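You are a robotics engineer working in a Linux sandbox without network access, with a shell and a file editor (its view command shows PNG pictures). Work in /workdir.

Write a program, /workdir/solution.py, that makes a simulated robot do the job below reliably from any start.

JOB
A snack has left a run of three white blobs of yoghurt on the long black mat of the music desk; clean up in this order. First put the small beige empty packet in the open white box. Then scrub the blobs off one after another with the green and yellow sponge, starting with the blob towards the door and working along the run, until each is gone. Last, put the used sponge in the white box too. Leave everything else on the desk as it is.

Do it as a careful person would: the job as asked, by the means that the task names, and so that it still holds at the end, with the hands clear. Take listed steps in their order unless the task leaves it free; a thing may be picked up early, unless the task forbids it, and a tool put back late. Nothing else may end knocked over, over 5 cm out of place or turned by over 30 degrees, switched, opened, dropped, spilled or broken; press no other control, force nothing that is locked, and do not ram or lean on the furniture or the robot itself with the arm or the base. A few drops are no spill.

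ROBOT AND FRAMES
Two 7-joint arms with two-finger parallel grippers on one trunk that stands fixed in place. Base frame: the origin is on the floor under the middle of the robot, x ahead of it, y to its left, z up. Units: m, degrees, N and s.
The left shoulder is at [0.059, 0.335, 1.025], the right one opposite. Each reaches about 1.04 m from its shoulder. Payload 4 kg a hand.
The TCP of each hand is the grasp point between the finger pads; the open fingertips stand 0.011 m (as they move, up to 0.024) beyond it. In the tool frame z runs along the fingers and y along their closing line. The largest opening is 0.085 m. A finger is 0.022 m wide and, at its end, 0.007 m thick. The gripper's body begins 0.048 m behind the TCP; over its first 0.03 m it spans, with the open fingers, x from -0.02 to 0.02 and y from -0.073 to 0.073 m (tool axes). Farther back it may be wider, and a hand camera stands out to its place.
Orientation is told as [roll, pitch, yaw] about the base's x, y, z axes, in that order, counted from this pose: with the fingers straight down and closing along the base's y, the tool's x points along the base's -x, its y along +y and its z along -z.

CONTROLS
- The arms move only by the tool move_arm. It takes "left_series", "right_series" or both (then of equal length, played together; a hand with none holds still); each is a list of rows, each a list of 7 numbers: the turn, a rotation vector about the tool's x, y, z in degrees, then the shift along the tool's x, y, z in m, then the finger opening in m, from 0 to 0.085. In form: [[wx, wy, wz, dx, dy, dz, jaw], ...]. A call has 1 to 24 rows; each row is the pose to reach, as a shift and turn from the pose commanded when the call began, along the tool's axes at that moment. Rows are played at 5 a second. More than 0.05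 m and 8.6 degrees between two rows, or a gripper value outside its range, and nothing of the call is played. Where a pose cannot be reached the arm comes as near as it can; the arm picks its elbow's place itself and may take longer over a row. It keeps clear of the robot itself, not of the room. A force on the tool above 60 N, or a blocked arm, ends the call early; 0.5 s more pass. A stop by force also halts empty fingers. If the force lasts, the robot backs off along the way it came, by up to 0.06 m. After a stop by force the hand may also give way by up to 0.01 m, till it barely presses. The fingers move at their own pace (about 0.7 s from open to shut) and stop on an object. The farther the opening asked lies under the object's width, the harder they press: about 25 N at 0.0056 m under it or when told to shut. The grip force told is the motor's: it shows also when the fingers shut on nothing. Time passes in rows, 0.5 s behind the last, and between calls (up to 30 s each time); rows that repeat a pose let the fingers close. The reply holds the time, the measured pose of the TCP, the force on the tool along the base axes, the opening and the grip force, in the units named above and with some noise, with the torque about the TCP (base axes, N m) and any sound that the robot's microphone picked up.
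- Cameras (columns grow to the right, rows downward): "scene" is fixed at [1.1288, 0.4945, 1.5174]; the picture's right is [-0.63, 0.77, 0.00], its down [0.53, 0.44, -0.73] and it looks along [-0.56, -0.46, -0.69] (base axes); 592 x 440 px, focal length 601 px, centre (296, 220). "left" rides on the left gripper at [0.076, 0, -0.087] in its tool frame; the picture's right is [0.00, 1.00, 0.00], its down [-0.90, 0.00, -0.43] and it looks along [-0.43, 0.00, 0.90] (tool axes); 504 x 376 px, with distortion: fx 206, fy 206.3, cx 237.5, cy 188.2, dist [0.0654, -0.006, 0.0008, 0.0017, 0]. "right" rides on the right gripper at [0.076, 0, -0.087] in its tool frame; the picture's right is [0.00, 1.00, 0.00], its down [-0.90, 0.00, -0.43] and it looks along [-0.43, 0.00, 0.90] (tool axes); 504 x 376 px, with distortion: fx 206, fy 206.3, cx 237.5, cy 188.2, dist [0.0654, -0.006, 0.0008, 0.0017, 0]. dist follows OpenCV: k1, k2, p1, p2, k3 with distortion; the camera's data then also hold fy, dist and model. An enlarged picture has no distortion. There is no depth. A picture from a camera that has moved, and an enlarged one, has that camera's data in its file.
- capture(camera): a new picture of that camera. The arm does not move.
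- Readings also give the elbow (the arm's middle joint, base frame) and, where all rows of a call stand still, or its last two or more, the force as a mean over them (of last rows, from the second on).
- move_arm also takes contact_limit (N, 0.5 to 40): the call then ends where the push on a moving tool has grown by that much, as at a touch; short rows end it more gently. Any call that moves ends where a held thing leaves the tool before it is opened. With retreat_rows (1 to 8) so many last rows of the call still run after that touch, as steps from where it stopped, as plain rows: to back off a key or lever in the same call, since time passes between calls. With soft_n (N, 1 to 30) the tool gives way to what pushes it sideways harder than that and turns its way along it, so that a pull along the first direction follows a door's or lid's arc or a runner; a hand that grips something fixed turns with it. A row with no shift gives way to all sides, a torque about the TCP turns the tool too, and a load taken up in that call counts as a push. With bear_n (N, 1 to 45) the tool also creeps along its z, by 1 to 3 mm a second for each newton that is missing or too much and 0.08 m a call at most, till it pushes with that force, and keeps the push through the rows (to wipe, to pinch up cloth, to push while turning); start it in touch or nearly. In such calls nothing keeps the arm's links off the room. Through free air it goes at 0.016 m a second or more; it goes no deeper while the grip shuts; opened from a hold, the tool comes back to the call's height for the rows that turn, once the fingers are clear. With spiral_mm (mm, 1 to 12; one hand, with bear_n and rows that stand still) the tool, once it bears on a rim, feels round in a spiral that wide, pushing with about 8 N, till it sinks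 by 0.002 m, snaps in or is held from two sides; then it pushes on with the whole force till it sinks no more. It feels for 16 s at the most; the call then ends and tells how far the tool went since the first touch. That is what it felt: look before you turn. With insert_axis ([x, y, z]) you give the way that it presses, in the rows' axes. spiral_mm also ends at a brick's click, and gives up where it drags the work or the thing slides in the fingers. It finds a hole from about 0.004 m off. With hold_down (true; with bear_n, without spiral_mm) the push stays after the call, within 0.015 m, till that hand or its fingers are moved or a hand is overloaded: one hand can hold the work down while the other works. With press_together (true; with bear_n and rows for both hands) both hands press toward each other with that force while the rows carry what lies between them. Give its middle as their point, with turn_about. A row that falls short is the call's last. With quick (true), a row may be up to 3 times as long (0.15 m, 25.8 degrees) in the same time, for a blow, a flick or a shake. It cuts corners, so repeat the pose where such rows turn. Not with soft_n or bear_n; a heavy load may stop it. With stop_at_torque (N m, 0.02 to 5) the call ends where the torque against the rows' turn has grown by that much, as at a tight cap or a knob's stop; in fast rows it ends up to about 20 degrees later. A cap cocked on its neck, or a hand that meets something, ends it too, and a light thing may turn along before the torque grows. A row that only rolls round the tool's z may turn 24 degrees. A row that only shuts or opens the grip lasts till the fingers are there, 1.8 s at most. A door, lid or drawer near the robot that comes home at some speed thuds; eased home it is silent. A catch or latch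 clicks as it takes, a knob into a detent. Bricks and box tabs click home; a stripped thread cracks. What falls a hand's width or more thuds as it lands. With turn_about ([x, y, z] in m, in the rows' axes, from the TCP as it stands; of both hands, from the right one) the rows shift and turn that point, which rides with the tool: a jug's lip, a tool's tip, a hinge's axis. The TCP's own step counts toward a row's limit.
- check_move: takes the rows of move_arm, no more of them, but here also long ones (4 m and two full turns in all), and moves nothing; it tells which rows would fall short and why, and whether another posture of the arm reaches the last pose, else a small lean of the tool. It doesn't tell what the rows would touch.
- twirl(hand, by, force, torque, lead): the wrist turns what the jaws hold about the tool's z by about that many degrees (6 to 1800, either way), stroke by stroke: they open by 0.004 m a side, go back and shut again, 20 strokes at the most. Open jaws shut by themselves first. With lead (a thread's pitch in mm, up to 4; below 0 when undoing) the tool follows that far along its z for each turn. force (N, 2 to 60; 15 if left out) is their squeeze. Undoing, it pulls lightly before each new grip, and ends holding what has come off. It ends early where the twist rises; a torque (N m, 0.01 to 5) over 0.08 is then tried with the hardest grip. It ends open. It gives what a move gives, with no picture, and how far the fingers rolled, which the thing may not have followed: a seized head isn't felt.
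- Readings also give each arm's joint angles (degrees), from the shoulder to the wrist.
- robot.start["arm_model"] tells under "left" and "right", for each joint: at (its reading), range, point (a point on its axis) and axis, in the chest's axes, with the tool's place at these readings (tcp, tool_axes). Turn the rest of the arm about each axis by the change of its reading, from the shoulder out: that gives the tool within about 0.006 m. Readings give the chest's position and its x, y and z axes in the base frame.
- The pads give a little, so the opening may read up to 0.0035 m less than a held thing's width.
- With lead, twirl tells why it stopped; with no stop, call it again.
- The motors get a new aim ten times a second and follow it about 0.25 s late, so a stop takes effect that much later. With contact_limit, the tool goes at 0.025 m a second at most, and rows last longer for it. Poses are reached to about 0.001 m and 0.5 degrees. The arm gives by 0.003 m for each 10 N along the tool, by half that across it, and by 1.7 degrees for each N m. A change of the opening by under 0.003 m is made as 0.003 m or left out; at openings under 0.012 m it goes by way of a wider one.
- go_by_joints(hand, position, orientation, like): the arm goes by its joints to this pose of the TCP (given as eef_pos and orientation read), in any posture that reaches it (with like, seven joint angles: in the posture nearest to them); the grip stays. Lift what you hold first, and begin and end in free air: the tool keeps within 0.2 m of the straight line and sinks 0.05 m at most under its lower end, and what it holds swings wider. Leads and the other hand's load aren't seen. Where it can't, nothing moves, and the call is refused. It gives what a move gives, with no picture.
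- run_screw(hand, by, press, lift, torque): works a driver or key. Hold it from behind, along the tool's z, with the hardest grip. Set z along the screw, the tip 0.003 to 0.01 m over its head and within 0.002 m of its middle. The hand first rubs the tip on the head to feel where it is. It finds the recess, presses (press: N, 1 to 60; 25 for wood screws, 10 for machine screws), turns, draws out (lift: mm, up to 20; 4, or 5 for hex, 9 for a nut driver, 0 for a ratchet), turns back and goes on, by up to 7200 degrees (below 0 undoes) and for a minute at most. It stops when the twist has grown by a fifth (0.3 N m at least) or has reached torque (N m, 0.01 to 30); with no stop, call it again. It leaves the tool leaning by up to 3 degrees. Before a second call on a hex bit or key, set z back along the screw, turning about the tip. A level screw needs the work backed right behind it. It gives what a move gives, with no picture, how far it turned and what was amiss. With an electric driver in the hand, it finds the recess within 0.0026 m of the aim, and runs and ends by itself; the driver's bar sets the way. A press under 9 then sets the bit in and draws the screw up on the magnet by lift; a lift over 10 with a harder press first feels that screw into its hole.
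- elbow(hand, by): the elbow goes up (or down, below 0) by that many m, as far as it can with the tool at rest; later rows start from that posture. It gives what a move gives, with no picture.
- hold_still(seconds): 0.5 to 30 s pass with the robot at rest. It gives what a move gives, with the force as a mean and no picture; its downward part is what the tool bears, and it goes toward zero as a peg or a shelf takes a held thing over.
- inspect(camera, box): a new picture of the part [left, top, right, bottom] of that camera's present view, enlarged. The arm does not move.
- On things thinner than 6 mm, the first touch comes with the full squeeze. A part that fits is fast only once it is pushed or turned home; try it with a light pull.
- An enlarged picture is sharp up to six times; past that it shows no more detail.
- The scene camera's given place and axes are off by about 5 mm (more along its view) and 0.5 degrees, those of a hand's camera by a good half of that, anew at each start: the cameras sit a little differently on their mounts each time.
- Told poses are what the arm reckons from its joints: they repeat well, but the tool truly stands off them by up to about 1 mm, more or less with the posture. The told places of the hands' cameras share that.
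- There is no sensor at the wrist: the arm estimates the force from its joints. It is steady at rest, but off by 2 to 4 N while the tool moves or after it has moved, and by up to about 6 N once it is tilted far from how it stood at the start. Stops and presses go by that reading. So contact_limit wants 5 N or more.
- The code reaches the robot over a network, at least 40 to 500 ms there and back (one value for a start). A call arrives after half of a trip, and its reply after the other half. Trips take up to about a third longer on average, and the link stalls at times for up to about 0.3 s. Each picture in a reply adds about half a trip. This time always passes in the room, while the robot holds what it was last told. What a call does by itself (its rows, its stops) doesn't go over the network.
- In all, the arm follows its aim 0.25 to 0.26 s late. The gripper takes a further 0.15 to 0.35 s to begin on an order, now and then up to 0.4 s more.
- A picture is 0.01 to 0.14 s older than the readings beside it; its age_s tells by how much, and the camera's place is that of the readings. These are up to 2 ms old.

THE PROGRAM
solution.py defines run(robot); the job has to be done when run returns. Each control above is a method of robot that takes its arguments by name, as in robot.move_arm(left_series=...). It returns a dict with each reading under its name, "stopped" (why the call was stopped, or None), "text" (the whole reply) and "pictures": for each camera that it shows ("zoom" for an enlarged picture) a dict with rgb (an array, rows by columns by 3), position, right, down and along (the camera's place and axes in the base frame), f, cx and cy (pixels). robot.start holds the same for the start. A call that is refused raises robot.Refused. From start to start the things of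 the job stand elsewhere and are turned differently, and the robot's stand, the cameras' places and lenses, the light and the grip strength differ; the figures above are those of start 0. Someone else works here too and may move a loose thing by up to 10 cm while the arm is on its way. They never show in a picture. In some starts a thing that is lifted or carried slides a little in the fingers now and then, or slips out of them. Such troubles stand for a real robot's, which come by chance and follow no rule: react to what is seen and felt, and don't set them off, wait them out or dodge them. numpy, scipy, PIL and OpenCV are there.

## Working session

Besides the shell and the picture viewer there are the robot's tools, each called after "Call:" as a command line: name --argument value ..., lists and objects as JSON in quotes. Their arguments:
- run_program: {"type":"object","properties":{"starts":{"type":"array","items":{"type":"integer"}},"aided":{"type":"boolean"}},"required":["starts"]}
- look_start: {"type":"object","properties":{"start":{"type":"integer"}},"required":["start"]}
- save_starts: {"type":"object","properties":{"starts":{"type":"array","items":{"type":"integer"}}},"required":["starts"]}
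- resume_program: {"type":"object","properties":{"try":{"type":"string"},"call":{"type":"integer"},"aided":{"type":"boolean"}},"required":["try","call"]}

Start 0 reads:
time_s: 0.0
left_eef_pos: [0.4918, 0.2313, 1.0609]
left_orientation: [-0.2, 0.0, 0.0]
left_wrist_force: [0.0, 0.0, 0.0]
left_wrist_torque: [0.0, 0.0, 0.0]
left_width: 0.0851
left_grip_force: 0.1
left_joint angles: [-11.5, 22.3, -36.3, 80.4, 13.0, 81.4, 155.4]
left_elbow: [0.2119, 0.3681, 1.4161]
right_eef_pos: [0.5088, -0.1911, 1.05]
right_orientation: [0.0, -0.1, 0.0]
right_wrist_force: [0.0, 0.0, 0.0]
right_wrist_torque: [0.0, 0.0, 0.0]
right_width: 0.0851
right_grip_force: 0.1
right_joint angles: [-9.7, 28.5, -44.6, 76.5, 19.7, 82.7, 146.2]
right_elbow: [0.253, -0.3699, 1.3971]
chest position: [0.0001, -0.0001, 1.0246]
chest axes: [[1.0, 0.0, 0.0], [0.0, 1.0, 0.0], [0.0, 0.0, 1.0]]
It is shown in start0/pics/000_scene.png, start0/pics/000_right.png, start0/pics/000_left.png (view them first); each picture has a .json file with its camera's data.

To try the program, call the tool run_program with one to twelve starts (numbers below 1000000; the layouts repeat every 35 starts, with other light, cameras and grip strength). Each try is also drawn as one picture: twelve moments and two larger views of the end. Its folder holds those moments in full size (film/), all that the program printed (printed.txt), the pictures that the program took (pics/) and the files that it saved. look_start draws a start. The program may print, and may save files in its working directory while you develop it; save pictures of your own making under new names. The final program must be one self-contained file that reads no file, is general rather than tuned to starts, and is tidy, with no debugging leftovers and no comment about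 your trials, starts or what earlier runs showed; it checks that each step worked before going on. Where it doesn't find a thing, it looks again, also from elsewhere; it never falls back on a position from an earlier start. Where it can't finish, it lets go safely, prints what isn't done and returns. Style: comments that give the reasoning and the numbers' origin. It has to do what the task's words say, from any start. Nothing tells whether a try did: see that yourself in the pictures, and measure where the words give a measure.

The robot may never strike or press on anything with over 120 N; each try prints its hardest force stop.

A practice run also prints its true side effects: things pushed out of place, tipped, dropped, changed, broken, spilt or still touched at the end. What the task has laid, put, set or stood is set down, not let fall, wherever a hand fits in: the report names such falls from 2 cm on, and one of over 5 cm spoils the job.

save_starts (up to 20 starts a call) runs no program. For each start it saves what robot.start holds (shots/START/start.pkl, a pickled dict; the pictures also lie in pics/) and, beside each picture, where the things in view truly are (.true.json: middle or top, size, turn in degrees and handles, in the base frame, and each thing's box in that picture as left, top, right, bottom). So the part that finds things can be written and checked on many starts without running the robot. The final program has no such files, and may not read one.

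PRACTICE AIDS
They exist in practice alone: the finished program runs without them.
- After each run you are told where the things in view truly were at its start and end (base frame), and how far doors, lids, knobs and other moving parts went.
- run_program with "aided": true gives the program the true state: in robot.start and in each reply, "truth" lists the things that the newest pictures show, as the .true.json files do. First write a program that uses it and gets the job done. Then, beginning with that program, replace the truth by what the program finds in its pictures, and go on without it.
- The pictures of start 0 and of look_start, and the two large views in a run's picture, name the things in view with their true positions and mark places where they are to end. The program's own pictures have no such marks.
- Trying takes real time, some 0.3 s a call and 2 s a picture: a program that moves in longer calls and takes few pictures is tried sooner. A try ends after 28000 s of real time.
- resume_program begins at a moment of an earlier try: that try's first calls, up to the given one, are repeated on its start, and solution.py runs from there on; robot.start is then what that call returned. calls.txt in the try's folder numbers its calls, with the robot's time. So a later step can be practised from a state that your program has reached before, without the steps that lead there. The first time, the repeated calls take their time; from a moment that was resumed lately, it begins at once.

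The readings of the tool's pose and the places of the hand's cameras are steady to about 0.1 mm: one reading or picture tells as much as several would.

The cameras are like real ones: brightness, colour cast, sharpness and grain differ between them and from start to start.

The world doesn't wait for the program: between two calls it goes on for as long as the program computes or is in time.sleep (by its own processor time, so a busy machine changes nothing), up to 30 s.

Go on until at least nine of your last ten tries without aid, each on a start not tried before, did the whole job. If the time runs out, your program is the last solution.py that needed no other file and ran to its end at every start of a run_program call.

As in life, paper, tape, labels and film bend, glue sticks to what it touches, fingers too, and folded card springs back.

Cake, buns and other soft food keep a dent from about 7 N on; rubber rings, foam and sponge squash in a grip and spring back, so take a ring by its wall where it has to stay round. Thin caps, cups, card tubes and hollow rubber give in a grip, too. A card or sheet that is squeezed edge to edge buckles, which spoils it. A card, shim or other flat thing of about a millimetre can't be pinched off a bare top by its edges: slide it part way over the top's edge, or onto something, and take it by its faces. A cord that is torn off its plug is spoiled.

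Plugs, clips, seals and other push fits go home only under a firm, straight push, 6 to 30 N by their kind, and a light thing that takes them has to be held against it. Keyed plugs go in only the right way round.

```bash
cd /workdir; ls -laR . | head -50; cat start0/pics/*.json; python3 -c "import numpy, scipy, cv2, PIL; print(numpy.__version__, scipy.__version__, cv2.__version__, PIL.__version__)"; nproc; free -g
```

```text
.:
total 16
drwxr-xr-x  4 agent agent 4096 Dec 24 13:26 .
drwxr-xr-x 22 root  root  4096 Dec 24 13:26 ..
drwxr-xr-x  2 agent agent 4096 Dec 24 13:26 pics
drwxr-xr-x  3 agent agent 4096 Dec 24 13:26 start0

./pics:
total 8
drwxr-xr-x 2 agent agent 4096 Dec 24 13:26 .
drwxr-xr-x 4 agent agent 4096 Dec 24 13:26 ..

./start0:
total 12
drwxr-xr-x 3 agent agent 4096 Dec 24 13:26 .
drwxr-xr-x 4 agent agent 4096 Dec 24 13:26 ..
drwxr-xr-x 2 agent agent 4096 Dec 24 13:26 pics

./start0/pics:
total 948
drwxr-xr-x 2 agent agent   4096 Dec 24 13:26 .
drwxr-xr-x 3 agent agent   4096 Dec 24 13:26 ..
-rw-r--r-- 1 agent agent    274 Jan  1  1970 000_left.json
-rw-r--r-- 1 agent agent 283810 Jan  1  1970 000_left.png
-rw-r--r-- 1 agent agent    272 Jan  1  1970 000_right.json
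-rw-r--r-- 1 agent agent 276835 Jan  1  1970 000_right.png
-rw-r--r-- 1 agent agent    196 Jan  1  1970 000_scene.json
-rw-r--r-- 1 agent agent 382257 Jan  1  1970 000_scene.png
{"position": [0.4161, 0.2308, 1.1485], "right": [-0.0005, 1.0, -0.0024], "down": [0.9029, 0.0015, 0.4301], "along": [0.4301, -0.0019, -0.9029], "f": 206.0, "cx": 237.5, "cy": 188.2, "fy": 206.3, "dist": [0.0654, -0.006, 0.0008, 0.0017, 0], "model": "radial", "age_s": 0.021}{"position": [0.4329, -0.1911, 1.1366], "right": [-0.0008, 1.0, 0.001], "down": [0.9022, 0.0002, 0.4312], "along": [0.4312, 0.0012, -0.9022], "f": 206.0, "cx": 237.5, "cy": 188.2, "fy": 206.3, "dist": [0.0654, -0.006, 0.0008, 0.0017, 0], "model": "radial", "age_s": 0.043}{"position": [1.1288, 0.4945, 1.5174], "right": [-0.6342, 0.7732, 0.0], "down": [0.5319, 0.4363, -0.7258], "along": [-0.5612, -0.4603, -0.688], "f": 600.6, "cx": 296.0, "cy": 220.0, "age_s": 0.04}2.3.5 1.16.1 4.12.0 12.3.0
2
               total        used        free      shared  buff/cache   available
Mem:               3           0           3           0           0           3
Swap:              0           0           0
```

View /workdir/start0/pics/000_scene.png

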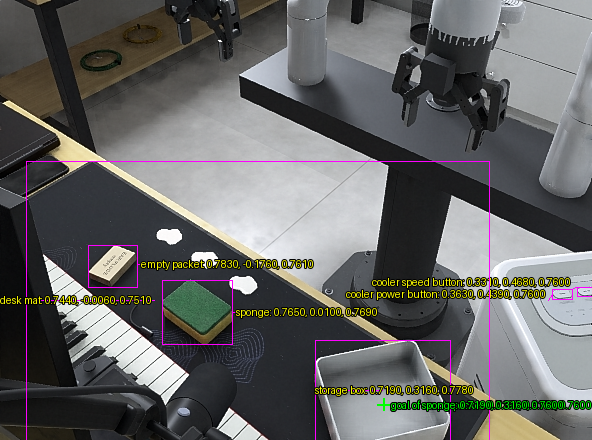

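View /workdir/start0/pics/000_right.png

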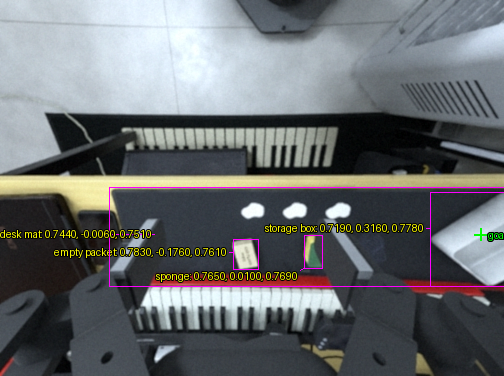

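View /workdir/start0/pics/000_left.png

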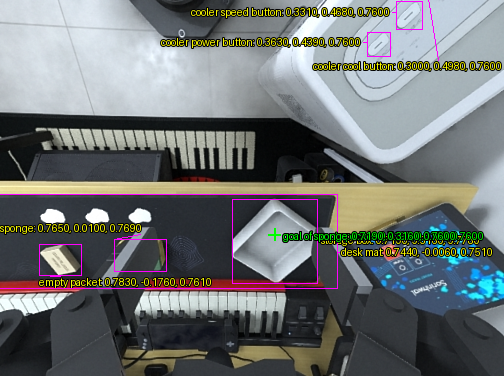

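Call:
save_starts --starts '[0,1,2,3,4,5,6,7,8,9,10,11,12,13,14,15,16,17,18,19]'

```text
shots/0: start.pkl, pics/000_scene.true.json, pics/000_right.true.json, pics/000_left.true.json
shots/1: start.pkl, pics/000_scene.true.json, pics/000_right.true.json, pics/000_left.true.json
shots/2: start.pkl, pics/000_scene.true.json, pics/000_right.true.json, pics/000_left.true.json
shots/3: start.pkl, pics/000_scene.true.json, pics/000_right.true.json, pics/000_left.true.json
shots/4: start.pkl, pics/000_scene.true.json, pics/000_right.true.json, pics/000_left.true.json
shots/5: start.pkl, pics/000_scene.true.json, pics/000_right.true.json, pics/000_left.true.json
shots/6: start.pkl, pics/000_scene.true.json, pics/000_right.true.json, pics/000_left.true.json
shots/7: start.pkl, pics/000_scene.true.json, pics/000_right.true.json, pics/000_left.true.json
shots/8: start.pkl, pics/000_scene.true.json, pics/000_right.true.json, pics/000_left.true.json
shots/9: start.pkl, pics/000_scene.true.json, pics/000_right.true.json, pics/000_left.true.json
shots/10: start.pkl, pics/000_scene.true.json, pics/000_right.true.json, pics/000_left.true.json
shots/11: start.pkl, pics/000_scene.true.json, pics/000_right.true.json, pics/000_left.true.json
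shots/12: start.pkl, pics/000_scene.true.json, pics/000_right.true.json, pics/000_left.true.json
shots/13: start.pkl, pics/000_scene.true.json, pics/000_right.true.json, pics/000_left.true.json
shots/14: start.pkl, pics/000_scene.true.json, pics/000_right.true.json, pics/000_left.true.json
shots/15: start.pkl, pics/000_scene.true.json, pics/000_right.true.json, pics/000_left.true.json
shots/16: start.pkl, pics/000_scene.true.json, pics/000_right.true.json, pics/000_left.true.json
shots/17: start.pkl, pics/000_scene.true.json, pics/000_right.true.json, pics/000_left.true.json
shots/18: start.pkl, pics/000_scene.true.json, pics/000_right.true.json, pics/000_left.true.json
shots/19: start.pkl, pics/000_scene.true.json, pics/000_right.true.json, pics/000_left.true.json
```

Call:
look_start --start 1

```text
time_s: 0.0
left_eef_pos: [0.5121, 0.182, 1.0425]
left_orientation: [0.0, 0.0, 0.0]
left_wrist_force: [0.0, 0.0, 0.0]
left_wrist_torque: [0.0, 0.0, 0.0]
left_width: 0.0851
left_grip_force: 0.1
left_joint angles: [-4.7, 27.9, -37.5, 76.5, 16.7, 81.1, 147.9]
left_elbow: [0.252, 0.3529, 1.3989]
right_eef_pos: [0.4842, -0.2468, 1.0189]
right_orientation: [0.0, 0.0, 0.0]
right_wrist_force: [0.0, 0.0, 0.0]
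right_wrist_torque: [0.0, 0.0, 0.0]
right_width: 0.0851
right_grip_force: 0.0
right_joint angles: [-30.1, 33.3, -68.1, 87.9, 31.2, 80.0, 139.7]
right_elbow: [0.2511, -0.452, 1.38]
chest position: [-0.0001, 0.0, 1.0248]
chest axes: [[1.0, -0.0002, 0.0], [0.0002, 1.0, 0.0], [0.0, 0.0, 1.0]]
pictures: runs/002_start1/pics/000_scene.png, runs/002_start1/pics/000_right.png, runs/002_start1/pics/000_left.png
```

Call:
save_starts --starts '[20,21,22,23,24,25,26,27,28,29,30,31,32,33,34,35,36,37,38,39]'

```text
shots/20: start.pkl, pics/000_scene.true.json, pics/000_right.true.json, pics/000_left.true.json
shots/21: start.pkl, pics/000_scene.true.json, pics/000_right.true.json, pics/000_left.true.json
shots/22: start.pkl, pics/000_scene.true.json, pics/000_right.true.json, pics/000_left.true.json
shots/23: start.pkl, pics/000_scene.true.json, pics/000_right.true.json, pics/000_left.true.json
shots/24: start.pkl, pics/000_scene.true.json, pics/000_right.true.json, pics/000_left.true.json
shots/25: start.pkl, pics/000_scene.true.json, pics/000_right.true.json, pics/000_left.true.json
shots/26: start.pkl, pics/000_scene.true.json, pics/000_right.true.json, pics/000_left.true.json
shots/27: start.pkl, pics/000_scene.true.json, pics/000_right.true.json, pics/000_left.true.json
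shots/28: start.pkl, pics/000_scene.true.json, pics/000_right.true.json, pics/000_left.true.json
shots/29: start.pkl, pics/000_scene.true.json, pics/000_right.true.json, pics/000_left.true.json
shots/30: start.pkl, pics/000_scene.true.json, pics/000_right.true.json, pics/000_left.true.json
shots/31: start.pkl, pics/000_scene.true.json, pics/000_right.true.json, pics/000_left.true.json
shots/32: start.pkl, pics/000_scene.true.json, pics/000_right.true.json, pics/000_left.true.json
shots/33: start.pkl, pics/000_scene.true.json, pics/000_right.true.json, pics/000_left.true.json
shots/34: start.pkl, pics/000_scene.true.json, pics/000_right.true.json, pics/000_left.true.json
shots/35: start.pkl, pics/000_scene.true.json, pics/000_right.true.json, pics/000_left.true.json
shots/36: start.pkl, pics/000_scene.true.json, pics/000_right.true.json, pics/000_left.true.json
shots/37: start.pkl, pics/000_scene.true.json, pics/000_right.true.json, pics/000_left.true.json
shots/38: start.pkl, pics/000_scene.true.json, pics/000_right.true.json, pics/000_left.true.json
shots/39: start.pkl, pics/000_scene.true.json, pics/000_right.true.json, pics/000_left.true.json
```

```bash
cd /workdir; ls shots/0 shots/0/pics; cat shots/0/pics/000_scene.true.json; echo; cat shots/0/pics/000_right.true.json; echo; python3 -c "
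import pickle
d=pickle.load(open('shots/0/start.pkl','rb'))
for k,v in d.items():
    if k=='pictures':
        for c,p in v.items(): print(c,{a:(b if a!='rgb' else b.shape) for a,b in p.items()})
    else: print(k,repr(v))
"
```

```text
shots/0:
pics
start.pkl

shots/0/pics:
000_left.json
000_left.png
000_left.true.json
000_right.json
000_right.png
000_right.true.json
000_scene.json
000_scene.png
000_scene.true.json
{"time_s": 0.0, "things": [{"name": "empty packet", "centre": [0.783, -0.176, 0.761], "size": [0.07, 0.044, 0.016], "yaw": 13.0, "tilt": 0, "foot_top_z": [0.753, 0.769], "box": [88, 245, 137, 287]}, {"name": "storage box", "centre": [0.719, 0.316, 0.778], "size": [0.15, 0.135, 0.05], "yaw": 142.0, "tilt": 0, "foot_top_z": [0.753, 0.803], "box": [315, 340, 450, 440]}, {"name": "sponge", "centre": [0.765, 0.01, 0.769], "corners": [[0.795, -0.035, 0.756], [0.795, 0.055, 0.756], [0.735, 0.055, 0.756], [0.735, -0.035, 0.782]], "top_z": 0.785, "box": [162, 280, 232, 344]}, {"name": "cooler power button", "centre": [0.363, 0.439, 0.76], "handles": [[0.363, 0.439, 0.762]], "moves": "slides", "axis": [0.0, 0.0, -1.0], "now": -0.0, "shut_open": [0.0, 0.001], "box": [552, 289, 572, 299]}, {"name": "cooler speed button", "centre": [0.331, 0.468, 0.76], "handles": [[0.331, 0.468, 0.762]], "moves": "slides", "axis": [0.0, 0.0, -1.0], "now": -0.0, "shut_open": [0.0, 0.001], "box": [577, 287, 592, 296]}, {"name": "desk mat", "centre": [0.744, -0.006, 0.751], "size": [0.893, 0.254, 0.003], "yaw": -90.0, "tilt": 0, "foot_top_z": [0.75, 0.753], "box": [26, 161, 489, 440]}, {"name": "cooler cool button", "centre": [0.3, 0.498, 0.76], "handles": [[0.3, 0.498, 0.762]], "moves": "slides", "axis": [0.0, 0.0, -1.0], "now": -0.0, "shut_open": [0.0, 0.001]}]}
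{"time_s": 0.0, "things": [{"name": "empty packet", "centre": [0.783, -0.176, 0.761], "size": [0.07, 0.044, 0.016], "yaw": 13.0, "tilt": 0, "foot_top_z": [0.753, 0.769], "box": [233, 239, 258, 269]}, {"name": "storage box", "centre": [0.719, 0.316, 0.778], "size": [0.15, 0.135, 0.05], "yaw": 142.0, "tilt": 0, "foot_top_z": [0.753, 0.803], "box": [430, 192, 509, 286]}, {"name": "sponge", "centre": [0.765, 0.01, 0.769], "corners": [[0.795, -0.035, 0.756], [0.795, 0.055, 0.756], [0.735, 0.055, 0.756], [0.735, -0.035, 0.782]], "top_z": 0.785, "box": [304, 235, 322, 268]}, {"name": "cooler power button", "centre": [0.363, 0.439, 0.76], "handles": [[0.363, 0.439, 0.762]], "moves": "slides", "axis": [0.0, 0.0, -1.0], "now": -0.0, "shut_open": [0.0, 0.001]}, {"name": "cooler speed button", "centre": [0.331, 0.468, 0.76], "handles": [[0.331, 0.468, 0.762]], "moves": "slides", "axis": [0.0, 0.0, -1.0], "now": -0.0, "shut_open": [0.0, 0.001]}, {"name": "desk mat", "centre": [0.744, -0.006, 0.751], "size": [0.893, 0.254, 0.003], "yaw": -90.0, "tilt": 0, "foot_top_z": [0.75, 0.753], "box": [109, 187, 509, 286]}, {"name": "cooler cool button", "centre": [0.3, 0.498, 0.76], "handles": [[0.3, 0.498, 0.762]], "moves": "slides", "axis": [0.0, 0.0, -1.0], "now": -0.0, "shut_open": [0.0, 0.001]}]}
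stopped None
text 'time_s: 0.0\nleft_eef_pos: [0.4918, 0.2313, 1.0609]\nleft_orientation: [-0.2, 0.0, 0.0]\nleft_wrist_force: [0.0, 0.0, 0.0]\nleft_wrist_torque: [0.0, 0.0, 0.0]\nleft_width: 0.0851\nleft_grip_force: 0.1\nleft_joint angles: [-11.5, 22.3, -36.3, 80.4, 13.0, 81.4, 155.4]\nleft_elbow: [0.2119, 0.3681, 1.4161]\nright_eef_pos: [0.5088, -0.1911, 1.05]\nright_orientation: [0.0, -0.1, 0.0]\nright_wrist_force: [0.0, 0.0, 0.0]\nright_wrist_torque: [0.0, 0.0, 0.0]\nright_width: 0.0851\nright_grip_force: 0.1\nright_joint angles: [-9.7, 28.5, -44.6, 76.5, 19.7, 82.7, 146.2]\nright_elbow: [0.253, -0.3699, 1.3971]\nchest position: [0.0001, -0.0001, 1.0246]\nchest axes: [[1.0, 0.0, 0.0], [0.0, 1.0, 0.0], [0.0, 0.0, 1.0]]'
time_s 0.0
left_eef_pos [0.4918, 0.2313, 1.0609]
left_orientation [-0.2, 0.0, 0.0]
left_wrist_force [0.0, 0.0, 0.0]
left_wrist_torque [0.0, 0.0, 0.0]
left_width 0.0851
left_grip_force 0.1
left_joint angles [-11.5, 22.3, -36.3, 80.4, 13.0, 81.4, 155.4]
left_elbow [0.2119, 0.3681, 1.4161]
right_eef_pos [0.5088, -0.1911, 1.05]
right_orientation [0.0, -0.1, 0.0]
right_wrist_force [0.0, 0.0, 0.0]
right_wrist_torque [0.0, 0.0, 0.0]
right_width 0.0851
right_grip_force 0.1
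right_joint angles [-9.7, 28.5, -44.6, 76.5, 19.7, 82.7, 146.2]
right_elbow [0.253, -0.3699, 1.3971]
chest position [0.0001, -0.0001, 1.0246]
chest axes [[1.0, 0.0, 0.0], [0.0, 1.0, 0.0], [0.0, 0.0, 1.0]]
scene {'position': array([1.1288, 0.4945, 1.5174]), 'right': array([-0.6342,  0.7732,  0.    ]), 'down': array([ 0.5319,  0.4363, -0.7258]), 'along': array([-0.5612, -0.4603, -0.688 ]), 'f': 600.6, 'cx': 296.0, 'cy': 220.0, 'age_s': 0.04, 'rgb': (440, 592, 3)}
right {'position': array([ 0.4329, -0.1911,  1.1366]), 'right': array([-8.e-04,  1.e+00,  1.e-03]), 'down': array([9.022e-01, 2.000e-04, 4.312e-01]), 'along': array([ 0.4312,  0.0012, -0.9022]), 'f': 206.0, 'cx': 237.5, 'cy': 188.2, 'fy': 206.3, 'dist': array([ 0.0654, -0.006 ,  0.0008,  0.0017,  0.    ]), 'model': 'radial', 'age_s': 0.043, 'rgb': (376, 504, 3)}
left {'position': array([0.4161, 0.2308, 1.1485]), 'right': array([-5.0e-04,  1.0e+00, -2.4e-03]), 'down': array([0.9029, 0.0015, 0.4301]), 'along': array([ 0.4301, -0.0019, -0.9029]), 'f': 206.0, 'cx': 237.5, 'cy': 188.2, 'fy': 206.3, 'dist': array([ 0.0654, -0.006 ,  0.0008,  0.0017,  0.    ]), 'model': 'radial', 'age_s': 0.021, 'rgb': (376, 504, 3)}
arm_model {'left': {'at': [-11.52, 22.3, -36.27, 80.45, 12.95, 81.4, 155.43], 'range': [[-175.0, 175.0], [-126.0, 126.0], [-175.0, 175.0], [2.0, 145.0], [-175.0, 175.0], [-117.0, 117.0], [-175.0, 175.0]], 'point': [[0.06, 0.33, -0.1284], [0.0589, 0.3353, 0.0], [0.1359, 0.3575, 0.1946], [0.2117, 0.3677, 0.3907], [0.3967, 0.276, 0.3613], [0.4919, 0.2322, 0.3456], [0.4918, 0.2315, 0.1781]], 'axis': [[0.0, 0.0, -1.0], [-0.1997, 0.9798, 0.0], [0.3718, 0.0758, 0.9252], [0.3752, 0.8993, -0.2245], [0.899, -0.4121, -0.1482], [0.4163, 0.9092, -0.0029], [0.0001, -0.0032, -1.0]], 'slides': [False, False, False, False, False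, False, False], 'tcp': [0.4918, 0.2311, 0.0361], 'tool_axes': [[-1.0, 0.0005, -0.0001], [0.0005, 1.0, -0.0032], [0.0001, -0.0032, -1.0]]}, 'right': {'at': [-9.68, 28.48, -44.59, 76.54, 19.74, 82.7, 146.19], 'range': [[-175.0, 175.0], [-126.0, 126.0], [-175.0, 175.0], [2.0, 145.0], [-175.0, 175.0], [-117.0, 117.0], [-175.0, 175.0]], 'point': [[0.06, -0.33, -0.1284], [0.0591, -0.3353, 0.0], [0.1569, -0.3584, 0.1849], [0.2527, -0.3702, 0.372], [0.4214, -0.25, 0.3479], [0.5086, -0.1914, 0.3346], [0.5087, -0.1912, 0.1671]], 'axis': [[0.0, 0.0, 1.0], [0.1681, 0.9858, 0.0], [-0.4701, 0.0802, -0.879], [-0.4885, 0.8058, 0.3347], [-0.8243, -0.552, 0.1257], [-0.5564, 0.8309, -0.0004], [-0.0014, -0.0004, 1.0]], 'slides': [False, False, False, False, False, False, False], 'tcp': [0.5089, -0.1911, 0.0251], 'tool_axes': [[-1.0, -0.0001, -0.0014], [-0.0001, 1.0, 0.0004], [0.0014, 0.0004, -1.0]]}}
```

```bash
cd /workdir; mkdir -p tools view; cat > tools/mont.py <<'E'
import pickle,sys,numpy as np,cv2
def load(s): return pickle.load(open(f'/workdir/shots/{s}/start.pkl','rb'))
def mont(ims,cols,labels=None,scale=1):
    h=max(i.shape[0] for i in ims); w=max(i.shape[1] for i in ims)
    rows=(len(ims)+cols-1)//cols
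    M=np.zeros((rows*h,cols*w,3),np.uint8)
    for k,i in enumerate(ims):
        i=np.ascontiguousarray(i.copy())
        if labels: cv2.putText(i,str(labels[k]),(5,22),0,0.7,(255,0,0),2)
        M[k//cols*h:k//cols*h+i.shape[0],k%cols*w:k%cols*w+i.shape[1]]=i
    if scale!=1: M=cv2.resize(M,None,fx=scale,fy=scale,interpolation=cv2.INTER_AREA if scale<1 else cv2.INTER_CUBIC)
    return M
def save(n,M): cv2.imwrite(n,M[...,::-1])
if __name__=='__main__':
    cam=sys.argv[1]; ss=list(range(int(sys.argv[2]),int(sys.argv[3])))
    save(f'/workdir/view/m_{cam}_{ss[0]}.png',mont([load(s)['pictures'][cam]['rgb'] for s in ss],3,ss))
E
python3 tools/mont.py scene 0 9; python3 tools/mont.py scene 9 18; python3 tools/mont.py left 0 9; python3 tools/mont.py right 0 9
python3 - <<'E'
import json,pickle,numpy as np
for s in range(40):
    T={}
    for c in ['scene','left','right']:
        for t in json.load(open(f'shots/{s}/pics/000_{c}.true.json'))['things']: T[t['name']]=t
    d=pickle.load(open(f'shots/{s}/start.pkl','rb'))
    p=T.get('empty packet');b=T.get('storage box');sp=T.get('sponge');m=T['desk mat']
    c=np.array(sp['corners']); e=c[1]-c[0]; e2=c[2]-c[1]
    print(s,'P',p['centre'],p['size'],p['yaw'],'B',b['centre'],b['size'],b['yaw'],'S',sp['centre'],round(np.degrees(np.arctan2(e[1],e[0]))),np.round([np.linalg.norm(e),np.linalg.norm(e2)],3),sp['top_z'],'M',m['centre'],m['yaw'],[k for k in T if k not in('empty packet','storage box','sponge','desk mat') and 'cooler' not in k])
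E
```

```text
0 P [0.783, -0.176, 0.761] [0.07, 0.044, 0.016] 13.0 B [0.719, 0.316, 0.778] [0.15, 0.135, 0.05] 142.0 S [0.765, 0.01, 0.769] 90 [0.09 0.06] 0.785 M [0.744, -0.006, 0.751] -90.0 []
1 P [0.764, -0.145, 0.761] [0.07, 0.044, 0.016] -75.0 B [0.729, 0.315, 0.778] [0.15, 0.135, 0.05] 98.0 S [0.765, 0.01, 0.769] 90 [0.09 0.06] 0.785 M [0.744, -0.006, 0.751] -90.0 ['phone', 'microphone']Traceback (most recent call last):
  File "<stdin>", line 7, in <module>
KeyError: 'desk mat'
```

View /workdir/view/m_scene_0.png

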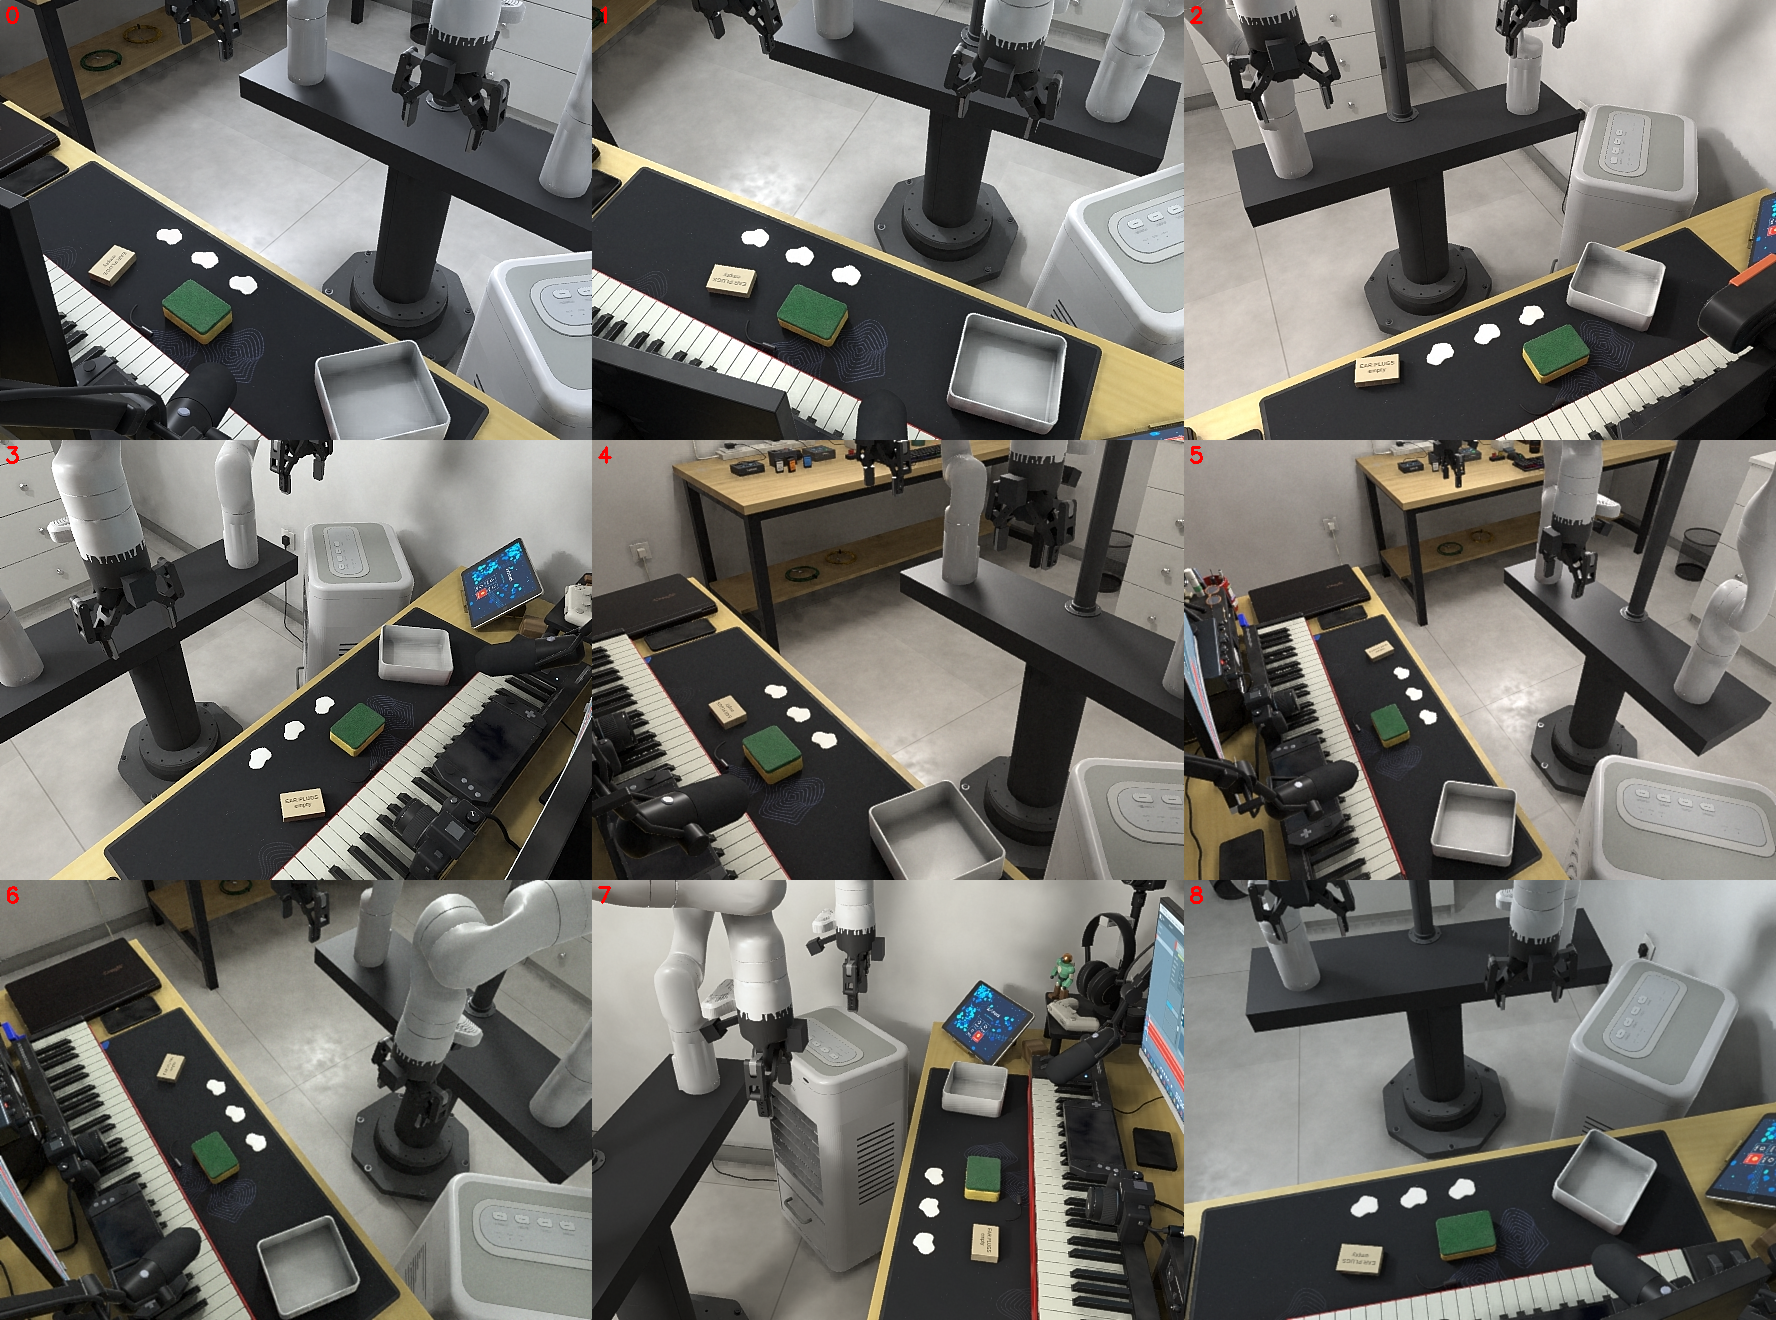

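```bash
cd /workdir; python3 tools/mont.py scene 18 27; python3 tools/mont.py scene 27 36
python3 - <<'E'
import json,pickle,numpy as np
for s in range(40):
    T={}
    for c in ['scene','left','right']:
        for t in json.load(open(f'shots/{s}/pics/000_{c}.true.json'))['things']: T[t['name']]=t
    d=pickle.load(open(f'shots/{s}/start.pkl','rb'))
    p=T.get('empty packet');b=T.get('storage box');sp=T.get('sponge');m=T.get('desk mat',{'centre':0,'yaw':0})
    c=np.array(sp['corners']); e=c[1]-c[0]; e2=c[2]-c[1]
    print(s,'P',p['centre'],p['size'],p['yaw'],'B',b['centre'],b['yaw'],'S',sp['centre'],round(np.degrees(np.arctan2(e[1],e[0]))),np.round([np.linalg.norm(e),np.linalg.norm(e2)],3),sp['top_z'],'M',m['centre'],m['yaw'],[k for k in T if k not in('empty packet','storage box','sponge','desk mat') and 'cooler' not in k])
al={}
for s in range(40):
    for c in ['scene','left','right']:
        for t in json.load(open(f'shots/{s}/pics/000_{c}.true.json'))['things']: al.setdefault(t['name'],(s,t))
for k,v in al.items(): print(v)
E
```

```text
0 P [0.783, -0.176, 0.761] [0.07, 0.044, 0.016] 13.0 B [0.719, 0.316, 0.778] 142.0 S [0.765, 0.01, 0.769] 90 [0.09 0.06] 0.785 M [0.744, -0.006, 0.751] -90.0 []
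1 P [0.764, -0.145, 0.761] [0.07, 0.044, 0.016] -75.0 B [0.729, 0.315, 0.778] 98.0 S [0.765, 0.01, 0.769] 90 [0.09 0.06] 0.785 M [0.744, -0.006, 0.751] -90.0 ['phone', 'microphone']
2 P [0.708, -0.316, 0.761] [0.07, 0.044, 0.016] 71.0 B [0.746, 0.135, 0.778] -141.0 S [0.815, -0.04, 0.769] 90 [0.09 0.06] 0.785 M 0 0 []
3 P [0.745, -0.125, 0.761] [0.07, 0.044, 0.016] 53.0 B [0.679, 0.304, 0.778] -144.0 S [0.715, 0.06, 0.769] 90 [0.09 0.06] 0.785 M [0.694, 0.044, 0.751] -90.0 ['phone', 'high a piano key', 'high g piano key', 'high b piano key', 'high f piano key', 'highest c piano key', 'high e piano key', 'guitar pick', 'highest d piano key']
4 P [0.825, -0.15, 0.761] [0.07, 0.044, 0.016] -90.0 B [0.726, 0.313, 0.778] 78.0 S [0.815, 0.01, 0.769] 90 [0.09 0.06] 0.785 M 0 0 []
5 P [0.744, -0.219, 0.761] [0.07, 0.044, 0.016] -172.0 B [0.754, 0.377, 0.778] -38.0 S [0.815, 0.06, 0.769] 90 [0.09 0.06] 0.785 M 0 0 []
6 P [0.734, -0.266, 0.761] [0.07, 0.044, 0.016] -137.0 B [0.736, 0.305, 0.778] -13.0 S [0.765, 0.01, 0.769] 90 [0.09 0.06] 0.785 M [0.744, -0.006, 0.751] -90.0 []
7 P [0.775, -0.1, 0.761] [0.07, 0.044, 0.016] -90.0 B [0.737, 0.366, 0.778] -96.0 S [0.765, 0.06, 0.769] 90 [0.09 0.06] 0.785 M [0.744, 0.044, 0.751] -90.0 []
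8 P [0.82, -0.223, 0.761] [0.07, 0.044, 0.016] -105.0 B [0.765, 0.225, 0.778] -46.0 S [0.815, -0.04, 0.769] 90 [0.09 0.06] 0.785 M [0.794, -0.056, 0.751] -90.0 []
9 P [0.616, -0.213, 0.761] [0.07, 0.044, 0.016] 3.0 B [0.651, 0.354, 0.778] 29.0 S [0.715, 0.06, 0.769] 90 [0.09 0.06] 0.785 M [0.694, 0.044, 0.751] -90.0 []
10 P [0.78, -0.265, 0.761] [0.07, 0.044, 0.016] 15.0 B [0.77, 0.3, 0.778] 11.0 S [0.815, 0.01, 0.769] 90 [0.09 0.06] 0.785 M 0 0 []
11 P [0.792, -0.181, 0.761] [0.07, 0.044, 0.016] -156.0 B [0.751, 0.217, 0.778] 0.0 S [0.765, 0.01, 0.769] 90 [0.09 0.06] 0.785 M 0 0 []
12 P [0.717, -0.279, 0.761] [0.07, 0.044, 0.016] -51.0 B [0.715, 0.255, 0.778] 155.0 S [0.765, 0.01, 0.769] 90 [0.09 0.06] 0.785 M [0.744, -0.006, 0.751] -90.0 ['microphone']
13 P [0.786, -0.26, 0.761] [0.07, 0.044, 0.016] -171.0 B [0.769, 0.304, 0.778] 35.0 S [0.815, 0.01, 0.769] 90 [0.09 0.06] 0.785 M 0 0 []
14 P [0.85, -0.14, 0.761] [0.07, 0.044, 0.016] 79.0 B [0.787, 0.262, 0.778] -111.0 S [0.815, 0.01, 0.769] 90 [0.09 0.06] 0.785 M 0 0 []
15 P [0.662, -0.263, 0.761] [0.07, 0.044, 0.016] -173.0 B [0.696, 0.258, 0.778] 53.0 S [0.765, 0.01, 0.769] 90 [0.09 0.06] 0.785 M 0 0 []
16 P [0.779, -0.127, 0.761] [0.07, 0.044, 0.016] 180.0 B [0.733, 0.322, 0.778] -16.0 S [0.765, 0.06, 0.769] 90 [0.09 0.06] 0.785 M [0.744, 0.044, 0.751] -90.0 ['microphone', 'phone']
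17 P [0.682, -0.274, 0.761] [0.07, 0.044, 0.016] -156.0 B [0.753, 0.331, 0.778] -175.0 S [0.765, 0.01, 0.769] 90 [0.09 0.06] 0.785 M [0.744, -0.006, 0.751] -90.0 []
18 P [0.704, -0.249, 0.761] [0.07, 0.044, 0.016] 7.0 B [0.74, 0.209, 0.778] 175.0 S [0.765, 0.01, 0.769] 90 [0.09 0.06] 0.785 M [0.744, -0.006, 0.751] -90.0 ['microphone']
19 P [0.706, -0.223, 0.761] [0.07, 0.044, 0.016] 66.0 B [0.73, 0.303, 0.778] 145.0 S [0.765, 0.06, 0.769] 90 [0.09 0.06] 0.785 M [0.744, 0.044, 0.751] -90.0 ['phone']
20 P [0.65, -0.256, 0.761] [0.07, 0.044, 0.016] 177.0 B [0.7, 0.408, 0.778] 90.0 S [0.765, 0.06, 0.769] 90 [0.09 0.06] 0.785 M [0.744, 0.044, 0.751] -90.0 ['phone']
21 P [0.783, -0.144, 0.761] [0.07, 0.044, 0.016] -164.0 B [0.709, 0.24, 0.778] -151.0 S [0.765, 0.01, 0.769] 90 [0.09 0.06] 0.785 M 0 0 ['phone']
22 P [0.724, -0.284, 0.761] [0.07, 0.044, 0.016] -108.0 B [0.722, 0.251, 0.778] -135.0 S [0.765, 0.01, 0.769] 90 [0.09 0.06] 0.785 M [0.744, -0.006, 0.751] -90.0 []
23 P [0.838, -0.233, 0.761] [0.07, 0.044, 0.016] -4.0 B [0.745, 0.194, 0.778] 53.0 S [0.815, -0.04, 0.769] 90 [0.09 0.06] 0.785 M 0 0 []
24 P [0.739, -0.312, 0.761] [0.07, 0.044, 0.016] -154.0 B [0.75, 0.227, 0.778] 55.0 S [0.815, -0.04, 0.769] 90 [0.09 0.06] 0.785 M 0 0 []
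25 P [0.743, -0.098, 0.761] [0.07, 0.044, 0.016] -129.0 B [0.683, 0.329, 0.778] 108.0 S [0.715, 0.06, 0.769] 90 [0.09 0.06] 0.785 M 0 0 []
26 P [0.78, -0.17, 0.761] [0.07, 0.044, 0.016] 98.0 B [0.686, 0.244, 0.778] -89.0 S [0.765, 0.01, 0.769] 90 [0.09 0.06] 0.785 M 0 0 []
27 P [0.843, -0.208, 0.761] [0.07, 0.044, 0.016] -105.0 B [0.74, 0.182, 0.778] 26.0 S [0.815, -0.04, 0.769] 90 [0.09 0.06] 0.785 M 0 0 []
28 P [0.83, -0.176, 0.761] [0.07, 0.044, 0.016] 53.0 B [0.8, 0.259, 0.778] -75.0 S [0.815, 0.01, 0.769] 90 [0.09 0.06] 0.785 M 0 0 []
29 P [0.724, -0.281, 0.761] [0.07, 0.044, 0.016] -129.0 B [0.716, 0.32, 0.778] 3.0 S [0.765, 0.01, 0.769] 90 [0.09 0.06] 0.785 M 0 0 []
30 P [0.66, -0.216, 0.761] [0.07, 0.044, 0.016] 136.0 B [0.69, 0.395, 0.778] -171.0 S [0.765, 0.06, 0.769] 90 [0.09 0.06] 0.785 M 0 0 []
31 P [0.809, -0.153, 0.761] [0.07, 0.044, 0.016] -94.0 B [0.701, 0.239, 0.778] 94.0 S [0.765, 0.01, 0.769] 90 [0.09 0.06] 0.785 M [0.744, -0.006, 0.751] -90.0 []
32 P [0.753, -0.203, 0.761] [0.07, 0.044, 0.016] -91.0 B [0.712, 0.333, 0.778] -108.0 S [0.765, 0.01, 0.769] 90 [0.09 0.06] 0.785 M 0 0 []
33 P [0.77, -0.163, 0.761] [0.07, 0.044, 0.016] -133.0 B [0.712, 0.3, 0.778] -174.0 S [0.765, 0.01, 0.769] 90 [0.09 0.06] 0.785 M 0 0 []
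34 P [0.784, -0.078, 0.761] [0.07, 0.044, 0.016] 9.0 B [0.692, 0.304, 0.778] -48.0 S [0.765, 0.06, 0.769] 90 [0.09 0.06] 0.785 M [0.744, 0.044, 0.751] -90.0 ['short adapter cable', 'microphone']
35 P [0.783, -0.176, 0.761] [0.07, 0.044, 0.016] 13.0 B [0.719, 0.316, 0.778] 142.0 S [0.765, 0.01, 0.769] 90 [0.09 0.06] 0.785 M 0 0 []
36 P [0.764, -0.145, 0.761] [0.07, 0.044, 0.016] -75.0 B [0.729, 0.315, 0.778] 98.0 S [0.765, 0.01, 0.769] 90 [0.09 0.06] 0.785 M [0.744, -0.006, 0.751] -90.0 ['microphone']
37 P [0.708, -0.316, 0.761] [0.07, 0.044, 0.016] 71.0 B [0.746, 0.135, 0.778] -141.0 S [0.815, -0.04, 0.769] 90 [0.09 0.06] 0.785 M 0 0 []
38 P [0.745, -0.125, 0.761] [0.07, 0.044, 0.016] 53.0 B [0.679, 0.304, 0.778] -144.0 S [0.715, 0.06, 0.769] 90 [0.09 0.06] 0.785 M [0.694, 0.044, 0.751] -90.0 ['phone', 'high g piano key', 'high a piano key', 'high f piano key', 'high b piano key', 'high e piano key', 'microphone', 'highest c piano key']
39 P [0.825, -0.15, 0.761] [0.07, 0.044, 0.016] -90.0 B [0.726, 0.313, 0.778] 78.0 S [0.815, 0.01, 0.769] 90 [0.09 0.06] 0.785 M 0 0 []
(0, {'name': 'empty packet', 'centre': [0.783, -0.176, 0.761], 'size': [0.07, 0.044, 0.016], 'yaw': 13.0, 'tilt': 0, 'foot_top_z': [0.753, 0.769], 'box': [88, 245, 137, 287]})
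(0, {'name': 'storage box', 'centre': [0.719, 0.316, 0.778], 'size': [0.15, 0.135, 0.05], 'yaw': 142.0, 'tilt': 0, 'foot_top_z': [0.753, 0.803], 'box': [315, 340, 450, 440]})
(0, {'name': 'sponge', 'centre': [0.765, 0.01, 0.769], 'corners': [[0.795, -0.035, 0.756], [0.795, 0.055, 0.756], [0.735, 0.055, 0.756], [0.735, -0.035, 0.782]], 'top_z': 0.785, 'box': [162, 280, 232, 344]})
(0, {'name': 'cooler power button', 'centre': [0.363, 0.439, 0.76], 'handles': [[0.363, 0.439, 0.762]], 'moves': 'slides', 'axis': [0.0, 0.0, -1.0], 'now': -0.0, 'shut_open': [0.0, 0.001], 'box': [552, 289, 572, 299]})
(0, {'name': 'cooler speed button', 'centre': [0.331, 0.468, 0.76], 'handles': [[0.331, 0.468, 0.762]], 'moves': 'slides', 'axis': [0.0, 0.0, -1.0], 'now': -0.0, 'shut_open': [0.0, 0.001], 'box': [577, 287, 592, 296]})
(0, {'name': 'desk mat', 'centre': [0.744, -0.006, 0.751], 'size': [0.893, 0.254, 0.003], 'yaw': -90.0, 'tilt': 0, 'foot_top_z': [0.75, 0.753], 'box': [26, 161, 489, 440]})
(0, {'name': 'cooler cool button', 'centre': [0.3, 0.498, 0.76], 'handles': [[0.3, 0.498, 0.762]], 'moves': 'slides', 'axis': [0.0, 0.0, -1.0], 'now': -0.0, 'shut_open': [0.0, 0.001]})
(1, {'name': 'phone', 'centre': [0.741, -0.494, 0.755], 'size': [0.076, 0.151, 0.01], 'yaw': -92.0, 'tilt': 0, 'foot_top_z': [0.75, 0.759], 'box': [0, 169, 30, 215]})
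(1, {'name': 'microphone', 'centre': [0.944, 0.216, 0.945], 'handles': [[0.922, 0.205, 0.93]], 'moves': 'turns', 'axis': [-0.14, 0.99, 0.0], 'pivot': [0.961, 0.223, 0.955], 'now': 0.0, 'shut_open': [0.0, 60.0], 'box': [263, 389, 316, 440]})
(3, {'name': 'high a piano key', 'centre': [0.864, -0.22, 0.794], 'handles': [[0.828, -0.218, 0.8]], 'moves': 'turns', 'axis': [-0.02, -1.0, 0.0], 'pivot': [1.007, -0.222, 0.795], 'now': -0.0, 'shut_open': [0.0, 3.0], 'box': [284, 417, 317, 440]})
(3, {'name': 'high g piano key', 'centre': [0.865, -0.195, 0.794], 'handles': [[0.828, -0.195, 0.8]], 'moves': 'turns', 'axis': [-0.02, -1.0, 0.0], 'pivot': [1.007, -0.198, 0.795], 'now': -0.0, 'shut_open': [0.0, 3.0], 'box': [296, 406, 336, 440]})
(3, {'name': 'high b piano key', 'centre': [0.864, -0.245, 0.794], 'handles': [[0.827, -0.242, 0.8]], 'moves': 'turns', 'axis': [-0.02, -1.0, 0.0], 'pivot': [1.006, -0.245, 0.795], 'now': -0.0, 'shut_open': [0.0, 3.0], 'box': [272, 429, 293, 440]})
(3, {'name': 'high f piano key', 'centre': [0.865, -0.17, 0.794], 'handles': [[0.829, -0.172, 0.8]], 'moves': 'turns', 'axis': [-0.02, -1.0, 0.0], 'pivot': [1.008, -0.175, 0.795], 'now': -0.0, 'shut_open': [0.0, 3.0], 'box': [307, 395, 363, 440]})
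(3, {'name': 'highest c piano key', 'centre': [0.865, -0.263, 0.794], 'handles': [[0.827, -0.265, 0.8]], 'moves': 'turns', 'axis': [-0.02, -1.0, 0.0], 'pivot': [1.006, -0.268, 0.795], 'now': -0.0, 'shut_open': [0.0, 3.0]})
(3, {'name': 'high e piano key', 'centre': [0.867, -0.151, 0.794], 'handles': [[0.829, -0.148, 0.8]], 'moves': 'turns', 'axis': [-0.02, -1.0, 0.0], 'pivot': [1.008, -0.152, 0.795], 'now': -0.0, 'shut_open': [0.0, 3.0], 'box': [317, 385, 377, 440]})
(3, {'name': 'guitar pick', 'centre': [0.788, -0.385, 0.753], 'size': [0.022, 0.027, 0.001], 'yaw': -60.0, 'tilt': 0, 'foot_top_z': [0.753, 0.754]})
(3, {'name': 'highest d piano key', 'centre': [0.865, -0.289, 0.794], 'handles': [[0.827, -0.288, 0.8]], 'moves': 'turns', 'axis': [-0.02, -1.0, 0.0], 'pivot': [1.006, -0.291, 0.795], 'now': -0.0, 'shut_open': [0.0, 3.0]})
(34, {'name': 'short adapter cable', 'centre': [0.826, -0.002, 0.757], 'size': [0.068, 0.032, 0.01], 'yaw': -90.0, 'tilt': 0, 'foot_top_z': [0.752, 0.762], 'box': [118, 256, 135, 287]})
```

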